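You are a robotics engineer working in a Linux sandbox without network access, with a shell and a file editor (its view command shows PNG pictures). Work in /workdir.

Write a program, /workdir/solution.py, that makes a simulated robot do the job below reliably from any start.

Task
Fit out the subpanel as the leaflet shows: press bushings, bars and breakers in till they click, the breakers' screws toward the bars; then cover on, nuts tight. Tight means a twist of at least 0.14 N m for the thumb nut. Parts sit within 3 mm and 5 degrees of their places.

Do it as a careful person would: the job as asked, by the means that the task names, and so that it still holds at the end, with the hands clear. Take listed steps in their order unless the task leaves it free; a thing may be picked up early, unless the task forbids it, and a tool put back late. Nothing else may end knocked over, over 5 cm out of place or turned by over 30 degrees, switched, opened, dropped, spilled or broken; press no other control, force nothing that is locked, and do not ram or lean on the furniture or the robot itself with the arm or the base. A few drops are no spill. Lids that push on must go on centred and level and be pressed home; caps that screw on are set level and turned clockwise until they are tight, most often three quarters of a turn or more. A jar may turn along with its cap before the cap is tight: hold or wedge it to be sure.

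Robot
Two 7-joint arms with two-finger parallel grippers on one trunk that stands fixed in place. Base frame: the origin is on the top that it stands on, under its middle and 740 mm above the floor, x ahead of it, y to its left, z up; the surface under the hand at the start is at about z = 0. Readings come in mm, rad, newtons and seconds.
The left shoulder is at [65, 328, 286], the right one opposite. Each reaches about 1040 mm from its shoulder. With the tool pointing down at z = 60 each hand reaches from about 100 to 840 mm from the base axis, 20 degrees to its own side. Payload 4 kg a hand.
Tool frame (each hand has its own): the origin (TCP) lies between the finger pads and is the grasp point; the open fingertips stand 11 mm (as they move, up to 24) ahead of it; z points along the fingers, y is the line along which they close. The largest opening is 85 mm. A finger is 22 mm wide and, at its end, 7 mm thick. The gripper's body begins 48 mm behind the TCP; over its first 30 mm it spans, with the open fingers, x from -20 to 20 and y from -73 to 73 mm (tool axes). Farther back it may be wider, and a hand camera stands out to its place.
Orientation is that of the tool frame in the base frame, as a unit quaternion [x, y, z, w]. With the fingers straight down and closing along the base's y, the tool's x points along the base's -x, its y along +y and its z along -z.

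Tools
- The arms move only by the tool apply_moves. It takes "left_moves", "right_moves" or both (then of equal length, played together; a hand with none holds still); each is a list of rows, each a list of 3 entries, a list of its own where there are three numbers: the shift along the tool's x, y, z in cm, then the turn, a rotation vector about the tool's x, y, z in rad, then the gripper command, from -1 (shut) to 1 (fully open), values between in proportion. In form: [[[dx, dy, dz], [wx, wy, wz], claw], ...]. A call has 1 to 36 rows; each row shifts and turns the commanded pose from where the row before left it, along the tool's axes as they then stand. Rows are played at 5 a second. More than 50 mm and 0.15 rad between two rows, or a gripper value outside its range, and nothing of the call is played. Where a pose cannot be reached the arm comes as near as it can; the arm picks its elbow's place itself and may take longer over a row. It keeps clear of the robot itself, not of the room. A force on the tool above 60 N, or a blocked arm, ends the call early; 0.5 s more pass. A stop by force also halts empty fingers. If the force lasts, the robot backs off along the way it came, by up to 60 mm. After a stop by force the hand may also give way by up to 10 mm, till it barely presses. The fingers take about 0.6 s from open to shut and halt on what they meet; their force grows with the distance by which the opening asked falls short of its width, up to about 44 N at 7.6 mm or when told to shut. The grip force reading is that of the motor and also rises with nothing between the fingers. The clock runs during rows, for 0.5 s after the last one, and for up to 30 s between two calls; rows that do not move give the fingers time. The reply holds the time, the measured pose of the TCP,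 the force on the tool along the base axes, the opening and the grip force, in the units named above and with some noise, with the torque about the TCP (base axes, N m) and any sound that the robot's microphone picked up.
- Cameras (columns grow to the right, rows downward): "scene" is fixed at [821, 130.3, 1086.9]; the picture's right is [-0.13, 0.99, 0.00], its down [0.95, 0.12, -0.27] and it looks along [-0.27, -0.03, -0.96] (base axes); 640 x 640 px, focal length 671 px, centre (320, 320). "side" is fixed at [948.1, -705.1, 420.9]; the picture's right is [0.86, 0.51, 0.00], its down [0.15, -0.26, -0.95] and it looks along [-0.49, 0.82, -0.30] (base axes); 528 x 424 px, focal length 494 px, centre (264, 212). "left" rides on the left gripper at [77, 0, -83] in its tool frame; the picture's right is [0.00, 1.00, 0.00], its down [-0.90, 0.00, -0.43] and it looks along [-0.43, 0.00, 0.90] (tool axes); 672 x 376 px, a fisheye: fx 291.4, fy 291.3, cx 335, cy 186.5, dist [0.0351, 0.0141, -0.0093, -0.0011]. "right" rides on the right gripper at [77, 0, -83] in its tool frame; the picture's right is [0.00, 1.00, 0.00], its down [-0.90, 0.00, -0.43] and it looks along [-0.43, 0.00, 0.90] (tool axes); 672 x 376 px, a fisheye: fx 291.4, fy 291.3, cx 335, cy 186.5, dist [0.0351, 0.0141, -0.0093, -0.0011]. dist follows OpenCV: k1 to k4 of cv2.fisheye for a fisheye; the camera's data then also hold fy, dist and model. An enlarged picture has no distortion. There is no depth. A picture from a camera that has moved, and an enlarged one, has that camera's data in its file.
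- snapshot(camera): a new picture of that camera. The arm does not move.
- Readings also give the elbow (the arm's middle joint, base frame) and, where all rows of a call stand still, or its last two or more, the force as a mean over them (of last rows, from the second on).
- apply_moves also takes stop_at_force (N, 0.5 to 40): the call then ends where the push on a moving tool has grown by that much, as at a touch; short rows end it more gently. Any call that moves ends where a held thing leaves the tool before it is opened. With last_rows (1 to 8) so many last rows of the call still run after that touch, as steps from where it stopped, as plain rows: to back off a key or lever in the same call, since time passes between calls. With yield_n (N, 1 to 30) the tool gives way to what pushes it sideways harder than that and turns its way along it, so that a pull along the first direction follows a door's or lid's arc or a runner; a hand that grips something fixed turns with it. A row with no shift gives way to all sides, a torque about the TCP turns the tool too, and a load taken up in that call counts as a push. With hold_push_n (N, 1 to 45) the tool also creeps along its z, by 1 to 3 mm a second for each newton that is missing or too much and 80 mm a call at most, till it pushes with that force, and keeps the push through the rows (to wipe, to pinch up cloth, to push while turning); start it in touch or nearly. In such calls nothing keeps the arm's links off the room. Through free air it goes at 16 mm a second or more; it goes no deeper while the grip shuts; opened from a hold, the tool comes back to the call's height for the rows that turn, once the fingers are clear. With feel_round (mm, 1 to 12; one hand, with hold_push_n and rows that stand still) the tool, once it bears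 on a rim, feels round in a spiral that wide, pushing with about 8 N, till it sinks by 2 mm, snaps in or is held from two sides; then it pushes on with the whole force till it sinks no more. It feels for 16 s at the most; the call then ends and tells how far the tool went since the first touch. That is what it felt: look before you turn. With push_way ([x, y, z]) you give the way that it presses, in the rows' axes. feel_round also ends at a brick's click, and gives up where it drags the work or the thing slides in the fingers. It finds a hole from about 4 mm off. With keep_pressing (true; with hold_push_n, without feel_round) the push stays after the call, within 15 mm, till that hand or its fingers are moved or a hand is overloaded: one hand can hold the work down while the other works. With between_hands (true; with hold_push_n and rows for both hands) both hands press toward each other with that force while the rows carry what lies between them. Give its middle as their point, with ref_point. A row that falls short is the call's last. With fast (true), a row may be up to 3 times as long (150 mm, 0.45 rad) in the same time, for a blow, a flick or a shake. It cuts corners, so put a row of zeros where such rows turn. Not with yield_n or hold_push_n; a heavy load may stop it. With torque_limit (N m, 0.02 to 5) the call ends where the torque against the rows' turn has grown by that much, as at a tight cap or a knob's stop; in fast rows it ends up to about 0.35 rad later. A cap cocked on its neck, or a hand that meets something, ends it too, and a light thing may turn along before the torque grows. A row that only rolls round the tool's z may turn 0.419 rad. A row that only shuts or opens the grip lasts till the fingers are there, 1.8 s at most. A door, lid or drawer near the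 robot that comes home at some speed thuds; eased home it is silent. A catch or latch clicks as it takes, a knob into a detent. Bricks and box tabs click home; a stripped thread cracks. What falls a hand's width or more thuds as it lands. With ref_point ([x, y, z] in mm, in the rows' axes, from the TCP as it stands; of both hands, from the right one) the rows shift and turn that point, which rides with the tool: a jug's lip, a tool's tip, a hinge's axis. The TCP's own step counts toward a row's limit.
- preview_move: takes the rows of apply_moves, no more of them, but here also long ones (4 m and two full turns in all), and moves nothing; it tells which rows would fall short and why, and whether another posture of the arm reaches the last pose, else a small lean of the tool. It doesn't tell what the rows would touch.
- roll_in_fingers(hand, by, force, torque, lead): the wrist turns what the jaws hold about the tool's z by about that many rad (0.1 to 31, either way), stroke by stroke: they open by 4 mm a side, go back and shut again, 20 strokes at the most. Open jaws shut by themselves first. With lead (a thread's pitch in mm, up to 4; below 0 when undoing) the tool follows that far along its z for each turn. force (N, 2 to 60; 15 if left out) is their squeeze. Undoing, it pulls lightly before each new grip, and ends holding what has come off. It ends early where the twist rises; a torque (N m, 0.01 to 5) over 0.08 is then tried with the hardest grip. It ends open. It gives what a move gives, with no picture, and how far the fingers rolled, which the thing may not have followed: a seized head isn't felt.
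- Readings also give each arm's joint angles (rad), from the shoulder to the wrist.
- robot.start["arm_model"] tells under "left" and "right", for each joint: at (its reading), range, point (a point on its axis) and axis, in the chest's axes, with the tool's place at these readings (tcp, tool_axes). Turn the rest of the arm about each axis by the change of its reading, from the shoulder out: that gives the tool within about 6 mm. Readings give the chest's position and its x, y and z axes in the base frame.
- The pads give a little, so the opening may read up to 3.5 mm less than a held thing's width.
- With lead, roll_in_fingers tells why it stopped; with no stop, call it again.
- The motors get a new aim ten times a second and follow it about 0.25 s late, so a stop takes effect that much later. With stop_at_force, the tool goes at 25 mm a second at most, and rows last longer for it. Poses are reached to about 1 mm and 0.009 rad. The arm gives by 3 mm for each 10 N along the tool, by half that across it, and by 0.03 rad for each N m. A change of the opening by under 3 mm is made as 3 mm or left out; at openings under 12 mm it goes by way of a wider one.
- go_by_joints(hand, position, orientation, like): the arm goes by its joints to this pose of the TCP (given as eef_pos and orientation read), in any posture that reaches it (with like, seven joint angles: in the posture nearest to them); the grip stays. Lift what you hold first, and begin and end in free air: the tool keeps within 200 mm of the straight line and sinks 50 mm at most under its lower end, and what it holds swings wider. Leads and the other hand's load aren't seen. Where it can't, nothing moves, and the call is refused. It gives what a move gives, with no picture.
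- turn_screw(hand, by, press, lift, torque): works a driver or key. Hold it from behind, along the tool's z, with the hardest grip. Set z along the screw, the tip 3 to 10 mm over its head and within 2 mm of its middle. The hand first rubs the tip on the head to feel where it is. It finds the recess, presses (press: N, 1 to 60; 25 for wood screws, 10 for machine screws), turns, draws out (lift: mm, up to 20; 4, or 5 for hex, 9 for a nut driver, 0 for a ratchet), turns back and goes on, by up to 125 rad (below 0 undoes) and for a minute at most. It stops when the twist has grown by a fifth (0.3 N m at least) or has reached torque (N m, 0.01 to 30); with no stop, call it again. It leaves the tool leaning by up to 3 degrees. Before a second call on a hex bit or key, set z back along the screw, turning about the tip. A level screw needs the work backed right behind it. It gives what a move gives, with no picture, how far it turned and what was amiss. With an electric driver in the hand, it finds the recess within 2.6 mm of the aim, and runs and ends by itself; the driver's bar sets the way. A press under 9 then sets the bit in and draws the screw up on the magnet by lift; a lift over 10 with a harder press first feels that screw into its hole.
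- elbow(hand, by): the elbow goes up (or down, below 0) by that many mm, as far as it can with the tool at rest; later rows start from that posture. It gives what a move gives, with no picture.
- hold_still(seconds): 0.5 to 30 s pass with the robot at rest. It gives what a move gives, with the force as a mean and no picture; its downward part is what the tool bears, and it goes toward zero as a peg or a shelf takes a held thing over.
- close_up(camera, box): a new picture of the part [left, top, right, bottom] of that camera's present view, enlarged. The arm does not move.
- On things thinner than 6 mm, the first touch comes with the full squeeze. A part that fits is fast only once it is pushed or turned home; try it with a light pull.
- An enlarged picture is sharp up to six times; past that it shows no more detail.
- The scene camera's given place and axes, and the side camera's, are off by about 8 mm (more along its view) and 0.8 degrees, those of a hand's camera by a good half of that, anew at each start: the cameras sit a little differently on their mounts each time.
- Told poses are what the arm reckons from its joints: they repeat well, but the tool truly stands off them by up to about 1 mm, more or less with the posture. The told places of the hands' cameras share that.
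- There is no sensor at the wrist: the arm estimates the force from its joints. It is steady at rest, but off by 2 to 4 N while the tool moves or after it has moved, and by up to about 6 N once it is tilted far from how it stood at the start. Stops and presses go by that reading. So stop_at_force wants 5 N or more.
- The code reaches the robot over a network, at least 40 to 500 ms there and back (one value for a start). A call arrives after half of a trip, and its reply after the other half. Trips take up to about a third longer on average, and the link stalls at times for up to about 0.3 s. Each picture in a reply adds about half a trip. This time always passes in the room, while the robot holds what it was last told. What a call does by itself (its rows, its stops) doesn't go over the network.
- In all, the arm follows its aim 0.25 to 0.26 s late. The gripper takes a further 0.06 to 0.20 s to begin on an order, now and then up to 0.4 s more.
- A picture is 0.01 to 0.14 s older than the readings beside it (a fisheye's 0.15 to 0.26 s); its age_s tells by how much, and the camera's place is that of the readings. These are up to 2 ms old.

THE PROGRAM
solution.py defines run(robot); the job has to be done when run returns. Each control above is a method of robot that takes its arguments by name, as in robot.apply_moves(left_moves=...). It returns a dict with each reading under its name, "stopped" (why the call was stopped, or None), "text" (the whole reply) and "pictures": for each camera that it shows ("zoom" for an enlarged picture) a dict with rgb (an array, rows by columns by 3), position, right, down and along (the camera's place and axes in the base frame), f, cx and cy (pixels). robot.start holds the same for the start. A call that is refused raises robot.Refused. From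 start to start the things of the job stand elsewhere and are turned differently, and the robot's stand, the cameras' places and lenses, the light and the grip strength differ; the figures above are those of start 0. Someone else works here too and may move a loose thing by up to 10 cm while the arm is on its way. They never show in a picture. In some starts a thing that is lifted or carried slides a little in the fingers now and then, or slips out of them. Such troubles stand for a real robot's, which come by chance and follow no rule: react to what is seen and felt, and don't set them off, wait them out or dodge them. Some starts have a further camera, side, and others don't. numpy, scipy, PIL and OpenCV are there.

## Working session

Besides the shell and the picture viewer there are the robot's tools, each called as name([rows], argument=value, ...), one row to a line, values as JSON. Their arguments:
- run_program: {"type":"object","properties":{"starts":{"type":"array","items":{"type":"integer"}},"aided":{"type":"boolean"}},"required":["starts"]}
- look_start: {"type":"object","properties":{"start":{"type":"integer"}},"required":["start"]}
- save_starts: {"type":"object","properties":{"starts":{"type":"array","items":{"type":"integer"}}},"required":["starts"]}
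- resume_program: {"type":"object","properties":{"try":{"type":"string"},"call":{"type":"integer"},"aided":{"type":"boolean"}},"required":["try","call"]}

Start 0 reads:
time_s: 0.0
left_eef_pos: [375.4, 266.4, 369.2]
left_orientation: [0.0, 1.0, 0.0, 0.001]
left_contact_force: [0.0, 0.0, 0.0]
left_ft_torque: [0.0, 0.0, 0.0]
left_grip_width: 85.0
left_finger_force: 0.1
left_joint angles: [1.998, -0.4, 1.333, 1.669, 0.389, 1.571, 2.457]
left_elbow: [135.0, 470.0, 676.1]
right_eef_pos: [362.9, -99.2, 342.8]
right_orientation: [0.0, 1.0, 0.0, 0.0]
right_contact_force: [0.0, 0.0, 0.0]
right_ft_torque: [0.0, 0.0, 0.0]
right_grip_width: 85.0
right_finger_force: 0.0
right_joint angles: [0.358, 0.187, -0.358, 1.548, 0.066, 1.417, 2.423]
right_elbow: [133.2, -308.9, 700.0]
chest position: [0.0, -0.1, 285.9]
chest axes: [[1.0, 0.0, 0.0], [0.0, 1.0, 0.0], [0.0, 0.0, 1.0]]
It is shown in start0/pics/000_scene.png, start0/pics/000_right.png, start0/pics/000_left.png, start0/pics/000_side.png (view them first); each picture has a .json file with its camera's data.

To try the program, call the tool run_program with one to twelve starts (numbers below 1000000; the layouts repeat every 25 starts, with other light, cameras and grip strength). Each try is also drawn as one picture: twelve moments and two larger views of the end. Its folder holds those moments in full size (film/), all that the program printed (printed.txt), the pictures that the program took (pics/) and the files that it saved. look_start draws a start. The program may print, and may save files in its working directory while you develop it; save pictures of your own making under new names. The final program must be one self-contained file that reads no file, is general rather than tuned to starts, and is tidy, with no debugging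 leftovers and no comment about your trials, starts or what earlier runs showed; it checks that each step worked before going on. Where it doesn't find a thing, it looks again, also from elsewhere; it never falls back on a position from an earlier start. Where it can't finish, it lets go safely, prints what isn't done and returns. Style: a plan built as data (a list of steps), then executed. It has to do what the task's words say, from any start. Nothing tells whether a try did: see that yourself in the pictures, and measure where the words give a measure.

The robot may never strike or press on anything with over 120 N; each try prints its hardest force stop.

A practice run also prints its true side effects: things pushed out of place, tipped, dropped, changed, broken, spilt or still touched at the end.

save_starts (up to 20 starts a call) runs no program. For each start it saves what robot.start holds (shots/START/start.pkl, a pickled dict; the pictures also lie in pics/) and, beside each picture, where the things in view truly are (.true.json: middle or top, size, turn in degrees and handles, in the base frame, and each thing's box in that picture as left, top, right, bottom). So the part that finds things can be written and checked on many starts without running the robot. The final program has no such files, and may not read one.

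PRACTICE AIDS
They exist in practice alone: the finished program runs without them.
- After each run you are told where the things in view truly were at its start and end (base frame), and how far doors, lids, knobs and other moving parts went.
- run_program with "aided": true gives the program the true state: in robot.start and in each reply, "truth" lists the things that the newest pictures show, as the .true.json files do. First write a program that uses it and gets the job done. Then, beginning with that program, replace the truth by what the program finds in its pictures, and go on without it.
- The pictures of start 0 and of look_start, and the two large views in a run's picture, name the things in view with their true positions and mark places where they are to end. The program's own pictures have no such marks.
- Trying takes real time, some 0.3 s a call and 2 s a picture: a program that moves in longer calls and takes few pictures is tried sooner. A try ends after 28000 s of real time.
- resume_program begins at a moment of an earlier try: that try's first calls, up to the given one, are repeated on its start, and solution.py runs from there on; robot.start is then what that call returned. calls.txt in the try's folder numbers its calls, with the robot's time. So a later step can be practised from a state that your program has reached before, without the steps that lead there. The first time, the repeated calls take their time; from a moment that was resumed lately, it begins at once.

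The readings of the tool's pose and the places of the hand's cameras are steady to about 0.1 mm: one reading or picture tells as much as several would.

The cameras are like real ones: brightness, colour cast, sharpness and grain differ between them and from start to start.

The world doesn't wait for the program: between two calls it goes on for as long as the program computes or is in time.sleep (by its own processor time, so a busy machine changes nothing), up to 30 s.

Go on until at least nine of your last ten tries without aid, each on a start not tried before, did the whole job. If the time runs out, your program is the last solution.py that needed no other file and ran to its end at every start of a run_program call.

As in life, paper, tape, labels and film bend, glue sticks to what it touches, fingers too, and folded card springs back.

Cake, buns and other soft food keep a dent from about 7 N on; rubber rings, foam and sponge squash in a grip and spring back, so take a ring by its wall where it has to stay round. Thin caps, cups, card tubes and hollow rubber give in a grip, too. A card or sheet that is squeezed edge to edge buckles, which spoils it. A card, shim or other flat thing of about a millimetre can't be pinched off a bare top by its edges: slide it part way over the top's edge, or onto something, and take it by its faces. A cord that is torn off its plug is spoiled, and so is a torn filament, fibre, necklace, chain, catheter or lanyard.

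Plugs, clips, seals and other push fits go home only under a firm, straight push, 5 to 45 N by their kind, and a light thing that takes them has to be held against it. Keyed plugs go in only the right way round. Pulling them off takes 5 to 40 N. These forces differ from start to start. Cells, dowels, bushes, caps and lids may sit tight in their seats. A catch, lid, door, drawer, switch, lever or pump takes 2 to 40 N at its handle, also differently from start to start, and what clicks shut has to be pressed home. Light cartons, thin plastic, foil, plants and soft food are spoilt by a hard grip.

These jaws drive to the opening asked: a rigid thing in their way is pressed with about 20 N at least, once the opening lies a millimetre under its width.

```bash
cd /workdir; ls -laR . | head -50; for f in start0/pics/*.json; do echo $f; cat $f; echo; done; nproc; free -g; python3 -c "import cv2, numpy, scipy; print(cv2.__version__, numpy.__version__, scipy.__version__)"
```

```text
.:
total 16
drwxr-xr-x  4 agent agent 4096 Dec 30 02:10 .
drwxr-xr-x 22 root  root  4096 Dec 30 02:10 ..
drwxr-xr-x  2 agent agent 4096 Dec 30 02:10 pics
drwxr-xr-x  3 agent agent 4096 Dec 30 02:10 start0

./pics:
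total 8
drwxr-xr-x 2 agent agent 4096 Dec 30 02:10 .
drwxr-xr-x 4 agent agent 4096 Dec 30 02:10 ..

./start0:
total 12
drwxr-xr-x 3 agent agent 4096 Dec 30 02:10 .
drwxr-xr-x 4 agent agent 4096 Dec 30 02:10 ..
drwxr-xr-x 2 agent agent 4096 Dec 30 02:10 pics

./start0/pics:
total 1780
drwxr-xr-x 2 agent agent   4096 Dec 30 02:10 .
drwxr-xr-x 3 agent agent   4096 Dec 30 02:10 ..
-rw-r--r-- 1 agent agent    268 Jan  1  1970 000_left.json
-rw-r--r-- 1 agent agent 355035 Jan  1  1970 000_left.png
-rw-r--r-- 1 agent agent    269 Jan  1  1970 000_right.json
-rw-r--r-- 1 agent agent 393002 Jan  1  1970 000_right.png
-rw-r--r-- 1 agent agent    194 Jan  1  1970 000_scene.json
-rw-r--r-- 1 agent agent 667682 Jan  1  1970 000_scene.png
-rw-r--r-- 1 agent agent    195 Jan  1  1970 000_side.json
-rw-r--r-- 1 agent agent 372754 Jan  1  1970 000_side.png
start0/pics/000_left.json
{"position": [296.7, 266.4, 451.7], "right": [0.0011, 1.0, 0.0007], "down": [0.9023, -0.0013, 0.4312], "along": [0.4312, 0.0001, -0.9023], "f": 291.4, "cx": 335.0, "cy": 186.5, "fy": 291.3, "dist": [0.0351, 0.0141, -0.0093, -0.0011], "model": "fisheye", "age_s": 0.17}
start0/pics/000_right.json
{"position": [286.2, -98.6, 426.0], "right": [0.0015, 1.0, 0.0013], "down": [0.9028, -0.0019, 0.4299], "along": [0.4299, 0.0005, -0.9028], "f": 291.4, "cx": 335.0, "cy": 186.5, "fy": 291.3, "dist": [0.0351, 0.0141, -0.0093, -0.0011], "model": "fisheye", "age_s": 0.243}
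start0/pics/000_scene.json
{"position": [821.0, 130.3, 1086.9], "right": [-0.1293, 0.9916, 0.0], "down": [0.955, 0.1245, -0.269], "along": [-0.2668, -0.0348, -0.9631], "f": 670.9, "cx": 320.0, "cy": 320.0, "age_s": 0.099}
start0/pics/000_side.json
{"position": [948.1, -705.1, 420.9], "right": [0.8574, 0.5147, 0.0], "down": [0.1533, -0.2554, -0.9546], "along": [-0.4913, 0.8185, -0.2978], "f": 493.8, "cx": 264.0, "cy": 212.0, "age_s": 0.116}
2
               total        used        free      shared  buff/cache   available
Mem:               3           0           3           0           0           3
Swap:              0           0           0
4.12.0 2.3.5 1.16.1
```

View /workdir/start0/pics/000_scene.png

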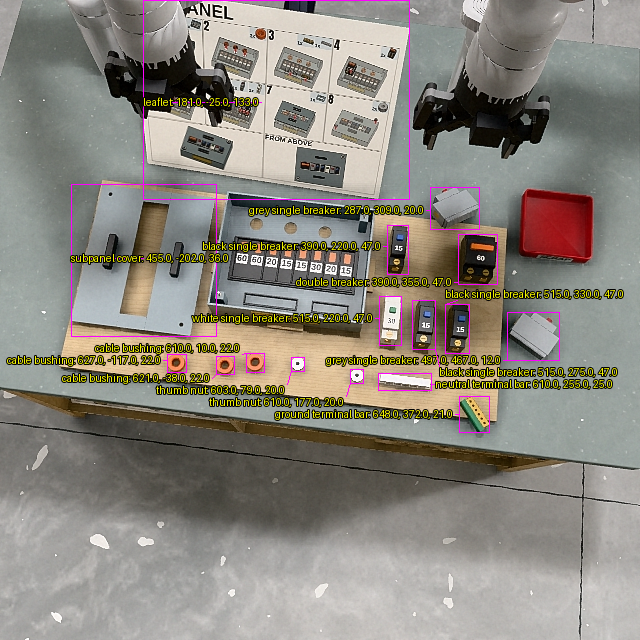

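View /workdir/start0/pics/000_right.png

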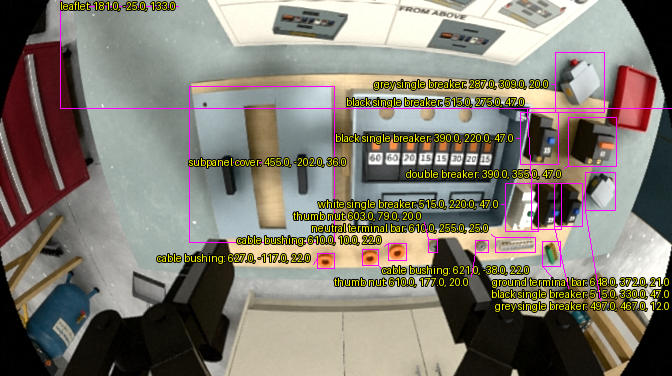

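View /workdir/start0/pics/000_left.png

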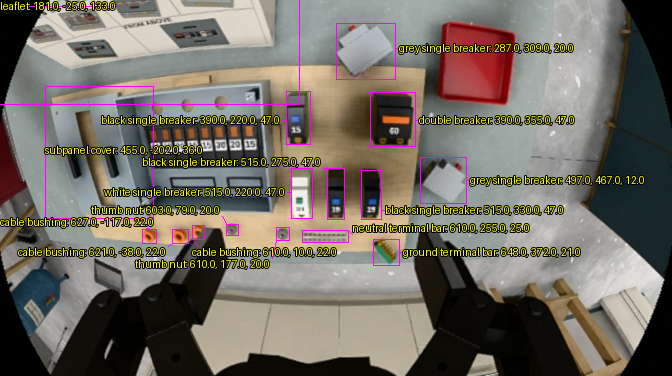

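View /workdir/start0/pics/000_side.png

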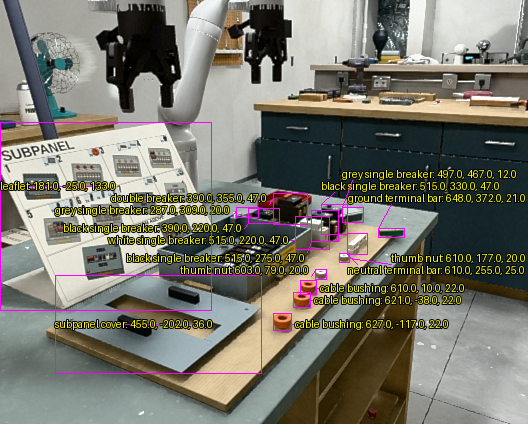

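save_starts(starts=[0,1,2,3,4,5,6,7,8,9,10,11,12])

```text
shots/0: start.pkl, pics/000_scene.true.json, pics/000_right.true.json, pics/000_left.true.json, pics/000_side.true.json
shots/1: start.pkl, pics/000_scene.true.json, pics/000_right.true.json, pics/000_left.true.json, pics/000_side.true.json
shots/2: start.pkl, pics/000_scene.true.json, pics/000_right.true.json, pics/000_left.true.json, pics/000_side.true.json
shots/3: start.pkl, pics/000_scene.true.json, pics/000_right.true.json, pics/000_left.true.json, pics/000_side.true.json
shots/4: start.pkl, pics/000_scene.true.json, pics/000_right.true.json, pics/000_left.true.json, pics/000_side.true.json
shots/5: start.pkl, pics/000_scene.true.json, pics/000_right.true.json, pics/000_left.true.json, pics/000_side.true.json
shots/6: start.pkl, pics/000_scene.true.json, pics/000_right.true.json, pics/000_left.true.json, pics/000_side.true.json
shots/7: start.pkl, pics/000_scene.true.json, pics/000_right.true.json, pics/000_left.true.json, pics/000_side.true.json
shots/8: start.pkl, pics/000_scene.true.json, pics/000_right.true.json, pics/000_left.true.json, pics/000_side.true.json
shots/9: start.pkl, pics/000_scene.true.json, pics/000_right.true.json, pics/000_left.true.json, pics/000_side.true.json
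shots/10: start.pkl, pics/000_scene.true.json, pics/000_right.true.json, pics/000_left.true.json, pics/000_side.true.json
shots/11: start.pkl, pics/000_scene.true.json, pics/000_right.true.json, pics/000_left.true.json, pics/000_side.true.json
shots/12: start.pkl, pics/000_scene.true.json, pics/000_right.true.json, pics/000_left.true.json, pics/000_side.true.json
```

```bash
cd /workdir; ls shots/0 shots/0/pics; cat shots/0/pics/000_scene.true.json; python3 -c "
import pickle
s=pickle.load(open('shots/0/start.pkl','rb'))
for k,v in s.items():
    if k=='pictures':
        for c,p in v.items(): print(c,{a:(b if a!='rgb' else b.shape) for a,b in p.items()})
    else: print(k,repr(v))
"
```

```text
shots/0:
pics
start.pkl

shots/0/pics:
000_left.json
000_left.png
000_left.true.json
000_right.json
000_right.png
000_right.true.json
000_scene.json
000_scene.png
000_scene.true.json
000_side.json
000_side.png
000_side.true.json
{"time_s": 0.0, "things": [{"name": "subpanel cover", "centre": [455.0, -202.0, 36.0], "size": [250.0, 200.0, 20.0], "yaw": 180.0, "tilt": 0, "foot_top_z": [26.0, 46.0], "box": [71, 184, 216, 336]}, {"name": "cable bushing", "centre": [627.0, -117.0, 22.0], "size": [28.0, 28.0, 16.0], "yaw": 78.0, "tilt": 0, "foot_top_z": [14.0, 30.0], "box": [167, 354, 186, 372]}, {"name": "cable bushing", "centre": [610.0, 10.0, 22.0], "size": [28.0, 28.0, 16.0], "yaw": 90.0, "tilt": 0, "foot_top_z": [14.0, 30.0], "box": [246, 353, 264, 372]}, {"name": "cable bushing", "centre": [621.0, -38.0, 22.0], "size": [28.0, 28.0, 16.0], "yaw": 8.0, "tilt": 0, "foot_top_z": [14.0, 30.0], "box": [216, 356, 234, 374]}, {"name": "neutral terminal bar", "centre": [610.0, 255.0, 25.0], "size": [84.0, 14.0, 21.0], "yaw": 90.0, "tilt": 0, "foot_top_z": [14.0, 35.0], "box": [378, 373,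 431, 390]}, {"name": "ground terminal bar", "centre": [648.0, 372.0, 21.0], "size": [56.0, 14.0, 21.0], "yaw": -142.0, "tilt": 94, "foot_top_z": [13.0, 29.0], "box": [459, 396, 489, 432]}, {"name": "double breaker", "centre": [390.0, 355.0, 47.0], "size": [50.0, 72.0, 65.0], "yaw": 90.0, "tilt": 0, "foot_top_z": [14.0, 79.0], "box": [458, 234, 497, 284]}, {"name": "grey single breaker", "centre": [287.0, 309.0, 20.0], "size": [25.0, 72.0, 65.0], "yaw": 180.0, "tilt": 101, "foot_top_z": [-4.0, 43.0], "box": [430, 187, 479, 229]}, {"name": "black single breaker", "centre": [515.0, 330.0, 47.0], "size": [25.0, 72.0, 65.0], "yaw": 90.0, "tilt": 0, "foot_top_z": [14.0, 79.0], "box": [445, 304, 469, 353]}, {"name": "black single breaker", "centre": [390.0, 220.0, 47.0], "size": [25.0, 72.0, 65.0], "yaw": 90.0, "tilt": 0, "foot_top_z": [14.0, 79.0], "box": [387, 225, 408, 274]}, {"name": "white single breaker", "centre": [515.0, 220.0, 47.0], "size": [25.0, 72.0, 65.0], "yaw": 90.0, "tilt": 0, "foot_top_z": [14.0, 79.0], "box": [379, 296, 401, 345]}, {"name": "grey single breaker", "centre": [497.0, 467.0, 12.0], "size": [25.0, 72.0, 65.0], "yaw": -31.0, "tilt": 90, "foot_top_z": [0.0, 25.0], "box": [507, 312, 559, 360]}, {"name": "black single breaker", "centre": [515.0, 275.0, 47.0], "size": [25.0, 72.0, 65.0], "yaw": 90.0, "tilt": 0, "foot_top_z": [14.0, 79.0], "box": [412, 300, 435, 349]}, {"name": "thumb nut", "centre": [603.0, 79.0, 20.0], "size": [21.0, 20.0, 11.0], "yaw": -168.0, "tilt": 0, "foot_top_z": [14.0, 25.0], "box": [291, 357, 304, 371]}, {"name": "thumb nut", "centre": [610.0, 177.0, 20.0], "size": [21.0, 20.0, 11.0], "yaw": 90.0, "tilt": 0, "foot_top_z": [14.0, 25.0], "box": [350, 369, 363, 383]}, {"name": "leaflet", "centre": [181.0, -25.0, 133.0], "size":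 [420.0, 193.0, 265.0], "yaw": 88.0, "tilt": 0, "foot_top_z": [0.0, 265.0], "box": [143, 0, 409, 199]}]}stopped None
text 'time_s: 0.0\nleft_eef_pos: [375.4, 266.4, 369.2]\nleft_orientation: [0.0, 1.0, 0.0, 0.001]\nleft_contact_force: [0.0, 0.0, 0.0]\nleft_ft_torque: [0.0, 0.0, 0.0]\nleft_grip_width: 85.0\nleft_finger_force: 0.1\nleft_joint angles: [1.998, -0.4, 1.333, 1.669, 0.389, 1.571, 2.457]\nleft_elbow: [135.0, 470.0, 676.1]\nright_eef_pos: [362.9, -99.2, 342.8]\nright_orientation: [0.0, 1.0, 0.0, 0.0]\nright_contact_force: [0.0, 0.0, 0.0]\nright_ft_torque: [0.0, 0.0, 0.0]\nright_grip_width: 85.0\nright_finger_force: 0.0\nright_joint angles: [0.358, 0.187, -0.358, 1.548, 0.066, 1.417, 2.423]\nright_elbow: [133.2, -308.9, 700.0]\nchest position: [0.0, -0.1, 285.9]\nchest axes: [[1.0, 0.0, 0.0], [0.0, 1.0, 0.0], [0.0, 0.0, 1.0]]'
time_s 0.0
left_eef_pos [375.4, 266.4, 369.2]
left_orientation [0.0, 1.0, 0.0, 0.001]
left_contact_force [0.0, 0.0, 0.0]
left_ft_torque [0.0, 0.0, 0.0]
left_grip_width 85.0
left_finger_force 0.1
left_joint angles [1.998, -0.4, 1.333, 1.669, 0.389, 1.571, 2.457]
left_elbow [135.0, 470.0, 676.1]
right_eef_pos [362.9, -99.2, 342.8]
right_orientation [0.0, 1.0, 0.0, 0.0]
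right_contact_force [0.0, 0.0, 0.0]
right_ft_torque [0.0, 0.0, 0.0]
right_grip_width 85.0
right_finger_force 0.0
right_joint angles [0.358, 0.187, -0.358, 1.548, 0.066, 1.417, 2.423]
right_elbow [133.2, -308.9, 700.0]
chest position [0.0, -0.1, 285.9]
chest axes [[1.0, 0.0, 0.0], [0.0, 1.0, 0.0], [0.0, 0.0, 1.0]]
scene {'position': array([ 821. ,  130.3, 1086.9]), 'right': array([-0.1293,  0.9916,  0.    ]), 'down': array([ 0.955 ,  0.1245, -0.269 ]), 'along': array([-0.2668, -0.0348, -0.9631]), 'f': 670.9, 'cx': 320.0, 'cy': 320.0, 'age_s': 0.099, 'rgb': (640, 640, 3)}
right {'position': array([286.2, -98.6, 426. ]), 'right': array([0.0015, 1.    , 0.0013]), 'down': array([ 0.9028, -0.0019,  0.4299]), 'along': array([ 4.299e-01,  5.000e-04, -9.028e-01]), 'f': 291.4, 'cx': 335.0, 'cy': 186.5, 'fy': 291.3, 'dist': array([ 0.0351,  0.0141, -0.0093, -0.0011]), 'model': 'fisheye', 'age_s': 0.243, 'rgb': (376, 672, 3)}
left {'position': array([296.7, 266.4, 451.7]), 'right': array([1.1e-03, 1.0e+00, 7.0e-04]), 'down': array([ 0.9023, -0.0013,  0.4312]), 'along': array([ 4.312e-01,  1.000e-04, -9.023e-01]), 'f': 291.4, 'cx': 335.0, 'cy': 186.5, 'fy': 291.3, 'dist': array([ 0.0351,  0.0141, -0.0093, -0.0011]), 'model': 'fisheye', 'age_s': 0.17, 'rgb': (376, 672, 3)}
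side {'position': array([ 948.1, -705.1,  420.9]), 'right': array([0.8574, 0.5147, 0.    ]), 'down': array([ 0.1533, -0.2554, -0.9546]), 'along': array([-0.4913,  0.8185, -0.2978]), 'f': 493.8, 'cx': 264.0, 'cy': 212.0, 'age_s': 0.116, 'rgb': (424, 528, 3)}
arm_model {'left': {'at': [1.99805, -0.40038, 1.33343, 1.66819, 0.38938, 1.57097, 2.45777], 'range': [[-3.05433, 3.05433], [-2.19911, 2.19911], [-3.05433, 3.05433], [0.03491, 2.53073], [-3.05433, 3.05433], [-2.04204, 2.04204], [-3.05433, 3.05433]], 'point': [[60.0, 330.0, -128.3], [64.9, 327.8, 0.0], [104.7, 399.8, 193.8], [134.9, 469.8, 389.9], [292.8, 333.6, 392.7], [374.8, 266.6, 392.9], [375.0, 266.4, 225.4]], 'axis': [[0.0, 0.0, -1.0], [0.9101, -0.4143, 0.0], [0.1615, 0.3547, 0.9209], [0.5849, 0.7172, -0.3788], [0.7754, -0.6314, 0.0016], [0.6314, 0.7754, 0.0009], [0.0017, -0.0002, -1.0]], 'slides': [False, False, False, False, False, False, False], 'tcp': [375.3, 266.4, 83.4], 'tool_axes': [[-1.0, -0.0004, -0.0017], [-0.0004, 1.0, -0.0002], [0.0017, -0.0002, -1.0]]}, 'right': {'at': [0.35727, 0.1871, -0.35709, 1.54863, 0.06597, 1.41721, 2.42304], 'range': [[-3.05433, 3.05433], [-2.19911, 2.19911], [-3.05433, 3.05433], [0.03491, 2.53073], [-3.05433, 3.05433], [-2.04204, 2.04204], [-3.05433, 3.05433]], 'point': [[60.0, -330.0, -128.3], [61.9, -335.0, 0.0], [100.8, -327.3, 206.7], [133.3, -308.8, 413.9], [284.2, -168.4, 382.5], [362.9, -99.3, 366.3], [362.9, -99.1, 198.9]], 'axis': [[0.0, 0.0, 1.0], [-0.3496, 0.9369, 0.0], [-0.1743, -0.0651, -0.9825], [-0.6494, 0.7577, 0.065], [-0.7439, -0.6507, 0.1525], [-0.6584, 0.7527, 0.0], [-0.0004, -0.0003, 1.0]], 'slides': [False, False, False, False, False, False, False], 'tcp': [362.9, -99.1, 56.8], 'tool_axes': [[-1.0, -0.0001, -0.0004], [-0.0001, 1.0, 0.0003], [0.0004, 0.0003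, -1.0]]}}
```

save_starts(starts=[13,14,15,16,17,18,19,20,21,22,23,24])

```text
shots/13: start.pkl, pics/000_scene.true.json, pics/000_right.true.json, pics/000_left.true.json, pics/000_side.true.json
shots/14: start.pkl, pics/000_scene.true.json, pics/000_right.true.json, pics/000_left.true.json, pics/000_side.true.json
shots/15: start.pkl, pics/000_scene.true.json, pics/000_right.true.json, pics/000_left.true.json, pics/000_side.true.json
shots/16: start.pkl, pics/000_scene.true.json, pics/000_right.true.json, pics/000_left.true.json, pics/000_side.true.json
shots/17: start.pkl, pics/000_scene.true.json, pics/000_right.true.json, pics/000_left.true.json, pics/000_side.true.json
shots/18: start.pkl, pics/000_scene.true.json, pics/000_right.true.json, pics/000_left.true.json, pics/000_side.true.json
shots/19: start.pkl, pics/000_scene.true.json, pics/000_right.true.json, pics/000_left.true.json, pics/000_side.true.json
shots/20: start.pkl, pics/000_scene.true.json, pics/000_right.true.json, pics/000_left.true.json, pics/000_side.true.json
shots/21: start.pkl, pics/000_scene.true.json, pics/000_right.true.json, pics/000_left.true.json, pics/000_side.true.json
shots/22: start.pkl, pics/000_scene.true.json, pics/000_right.true.json, pics/000_left.true.json, pics/000_side.true.json
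shots/23: start.pkl, pics/000_scene.true.json, pics/000_right.true.json, pics/000_left.true.json, pics/000_side.true.json
shots/24: start.pkl, pics/000_scene.true.json, pics/000_right.true.json, pics/000_left.true.json, pics/000_side.true.json
```

```bash
cd /workdir; mkdir -p dev; cat > dev/mont.py <<'E'
import pickle, numpy as np, cv2
from PIL import Image
for g in range(0,25,6):
    ims=[]
    for i in range(g,min(g+6,25)):
        s=pickle.load(open(f'shots/{i}/start.pkl','rb'))
        im=s['pictures']['scene']['rgb'].copy()
        cv2.putText(im,str(i),(10,620),0,1,(255,255,0),2)
        ims.append(im)
    while len(ims)<6: ims.append(np.zeros_like(ims[0]))
    Image.fromarray(np.vstack([np.hstack(ims[:3]),np.hstack(ims[3:])])).save(f'dev/m{g}.png')
for i in range(25):
    s=pickle.load(open(f'shots/{i}/start.pkl','rb'))
    print(i,list(s['pictures']),s['pictures']['scene']['position'],s['pictures']['scene']['along'],s['pictures']['scene']['f'],s['pictures']['scene']['rgb'].shape,s['left_eef_pos'],s['right_eef_pos'],s['chest position'])
E
python3 dev/mont.py
```

```text
0 ['scene', 'right', 'left', 'side'] [ 821.   130.3 1086.9] [-0.2668 -0.0348 -0.9631] 670.9 (640, 640, 3) [375.4, 266.4, 369.2] [362.9, -99.2, 342.8] [0.0, -0.1, 285.9]
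1 ['scene', 'right', 'left', 'side'] [ 329.9   43.3 1088.6] [ 0.1458 -0.0102 -0.9893] 673.7 (640, 640, 3) [393.2, 238.4, 296.6] [373.1, -47.0, 313.8] [-0.1, 0.0, 285.7]
2 ['scene', 'right', 'left', 'side'] [ 774.7 -275.5 1040.6] [-0.2323  0.2821 -0.9309] 676.7 (640, 640, 3) [377.6, 262.8, 308.5] [359.2, -111.6, 354.7] [-0.1, 0.0, 285.8]
3 ['scene', 'right', 'left', 'side'] [ 857.3 -171.6 1407.9] [-0.2144  0.131  -0.9679] 879.2 (640, 640, 3) [441.7, 317.2, 316.5] [372.7, -50.3, 341.4] [-0.1, -0.0, 285.8]
4 ['scene', 'right', 'left', 'side'] [ 826.1   58.1 1067.6] [-0.2818  0.0229 -0.9592] 716.5 (640, 640, 3) [437.4, 322.6, 348.4] [374.3, -38.3, 342.6] [-0.2, 0.0, 285.8]
5 ['scene', 'right', 'left', 'side'] [ 751.2 -245.  1065.6] [-0.2335  0.2143 -0.9484] 700.9 (640, 640, 3) [417.7, 192.6, 287.1] [449.0, -98.9, 266.6] [-0.1, -0.0, 285.8]
6 ['scene', 'right', 'left', 'side'] [ 730.7  234.8 1091. ] [-0.2075 -0.1134 -0.9716] 621.6 (640, 640, 3) [464.7, 460.5, 318.6] [458.4, -44.5, 265.5] [-0.1, 0.1, 285.8]
7 ['scene', 'right', 'left', 'side'] [ 872.5   70.2 1081.4] [-0.3049  0.0206 -0.9522] 717.5 (640, 640, 3) [438.9, 321.9, 285.2] [374.8, -32.0, 298.6] [0.0, 0.0, 285.8]
8 ['scene', 'right', 'left', 'side'] [ 728.6 -131.8 1100.4] [-0.2102  0.0812 -0.9743] 709.7 (640, 640, 3) [495.4, 223.7, 302.3] [500.2, -211.0, 279.0] [-0.2, -0.2, 285.9]
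9 ['scene', 'right', 'left', 'side'] [ 454.1   60.8 1118.8] [ 0.0635  0.0309 -0.9975] 654.1 (640, 640, 3) [446.3, 440.2, 342.7] [375.6, -11.5, 297.4] [0.1, 0.0, 286.0]
10 ['scene', 'right', 'left', 'side'] [ 690.3   74.  1088.4] [-0.1604 -0.1297 -0.9785] 742.8 (640, 640, 3) [402.3, 222.7, 303.4] [496.1, -220.3, 299.0] [0.1, -0.1, 285.9]
11 ['scene', 'right', 'left', 'side'] [ 679.1 -348.2 1433.7] [-0.0929  0.2337 -0.9679] 879.2 (640, 640, 3) [476.8, 261.0, 330.1] [427.4, -168.7, 337.1] [-0.2, 0.1, 285.7]
12 ['scene', 'right', 'left', 'side'] [ 764.3  104.7 1080. ] [-0.3166 -0.0734 -0.9457] 711.1 (640, 640, 3) [524.4, 345.0, 283.1] [365.3, -86.8, 338.2] [-0.2, 0.1, 285.8]
13 ['scene', 'right', 'left', 'side'] [ 686.1 -322.2 1062.2] [-0.1907  0.2729 -0.943 ] 716.3 (640, 640, 3) [491.9, 231.3, 298.5] [444.8, -115.3, 261.2] [0.0, 0.1, 285.9]
14 ['scene', 'right', 'left', 'side'] [ 656.1  193.  1099.8] [-0.1133  0.0019 -0.9936] 699.3 (640, 640, 3) [402.9, 416.6, 282.5] [374.0, 39.8, 340.2] [0.1, -0.1, 285.8]
15 ['scene', 'right', 'left', 'side'] [ 809.3 -414.3 1386.2] [-0.2045  0.2596 -0.9438] 879.2 (640, 640, 3) [428.3, 167.5, 319.6] [443.9, -119.6, 319.3] [-0.1, -0.0, 285.9]
16 ['scene', 'right', 'left', 'side'] [ 629.5   49.1 1103.3] [-0.0775 -0.1113 -0.9908] 642.7 (640, 640, 3) [490.5, 233.6, 267.0] [431.0, -159.6, 362.8] [0.1, -0.1, 285.6]
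17 ['scene', 'right', 'left', 'side'] [ 790.  -373.8 1400.5] [-0.206   0.2364 -0.9496] 879.2 (640, 640, 3) [428.1, 169.7, 361.2] [438.0, -140.2, 264.2] [0.1, 0.1, 285.9]
18 ['scene', 'right', 'left', 'side'] [ 752.7 -267.5 1083.6] [-0.2372  0.2062 -0.9493] 721.9 (640, 640, 3) [415.2, 197.2, 301.2] [358.0, -116.0, 356.5] [-0.1, -0.1, 285.8]
19 ['scene', 'right', 'left', 'side'] [ 746.3 -315.7 1416.3] [-0.1693  0.2472 -0.9541] 879.2 (640, 640, 3) [376.2, 264.5, 350.5] [362.5, -102.9, 369.4] [0.1, -0.3, 285.9]
20 ['scene', 'right', 'left', 'side'] [ 789.3  264.2 1055.8] [-0.2593 -0.299  -0.9183] 761.0 (640, 640, 3) [421.9, 183.1, 326.7] [446.4, -110.4, 263.9] [0.1, -0.0, 285.7]
21 ['scene', 'right', 'left', 'side'] [ 697.8 -428.2 1391.1] [-0.1657  0.2909 -0.9423] 879.2 (640, 640, 3) [395.5, 234.5, 358.4] [436.5, -143.8, 331.3] [-0.1, 0.1, 285.9]
22 ['scene', 'right', 'left', 'side'] [ 683.2 -157.6 1096.9] [-0.1602  0.1106 -0.9809] 701.3 (640, 640, 3) [489.3, 236.2, 319.3] [448.4, -101.6, 278.9] [0.3, -0.1, 285.7]
23 ['scene', 'right', 'left', 'side'] [ 738.  -147.3 1093.9] [-0.2606  0.1145 -0.9586] 660.7 (640, 640, 3) [407.8, 212.6, 354.7] [444.8, -116.4, 299.7] [-0.1, 0.1, 285.8]
24 ['scene', 'right', 'left', 'side'] [ 693.3  118.7 1101.9] [-0.1569 -0.1479 -0.9765] 746.7 (640, 640, 3) [485.5, 244.2, 283.0] [437.3, -142.2, 329.1] [0.0, 0.1, 285.7]
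```

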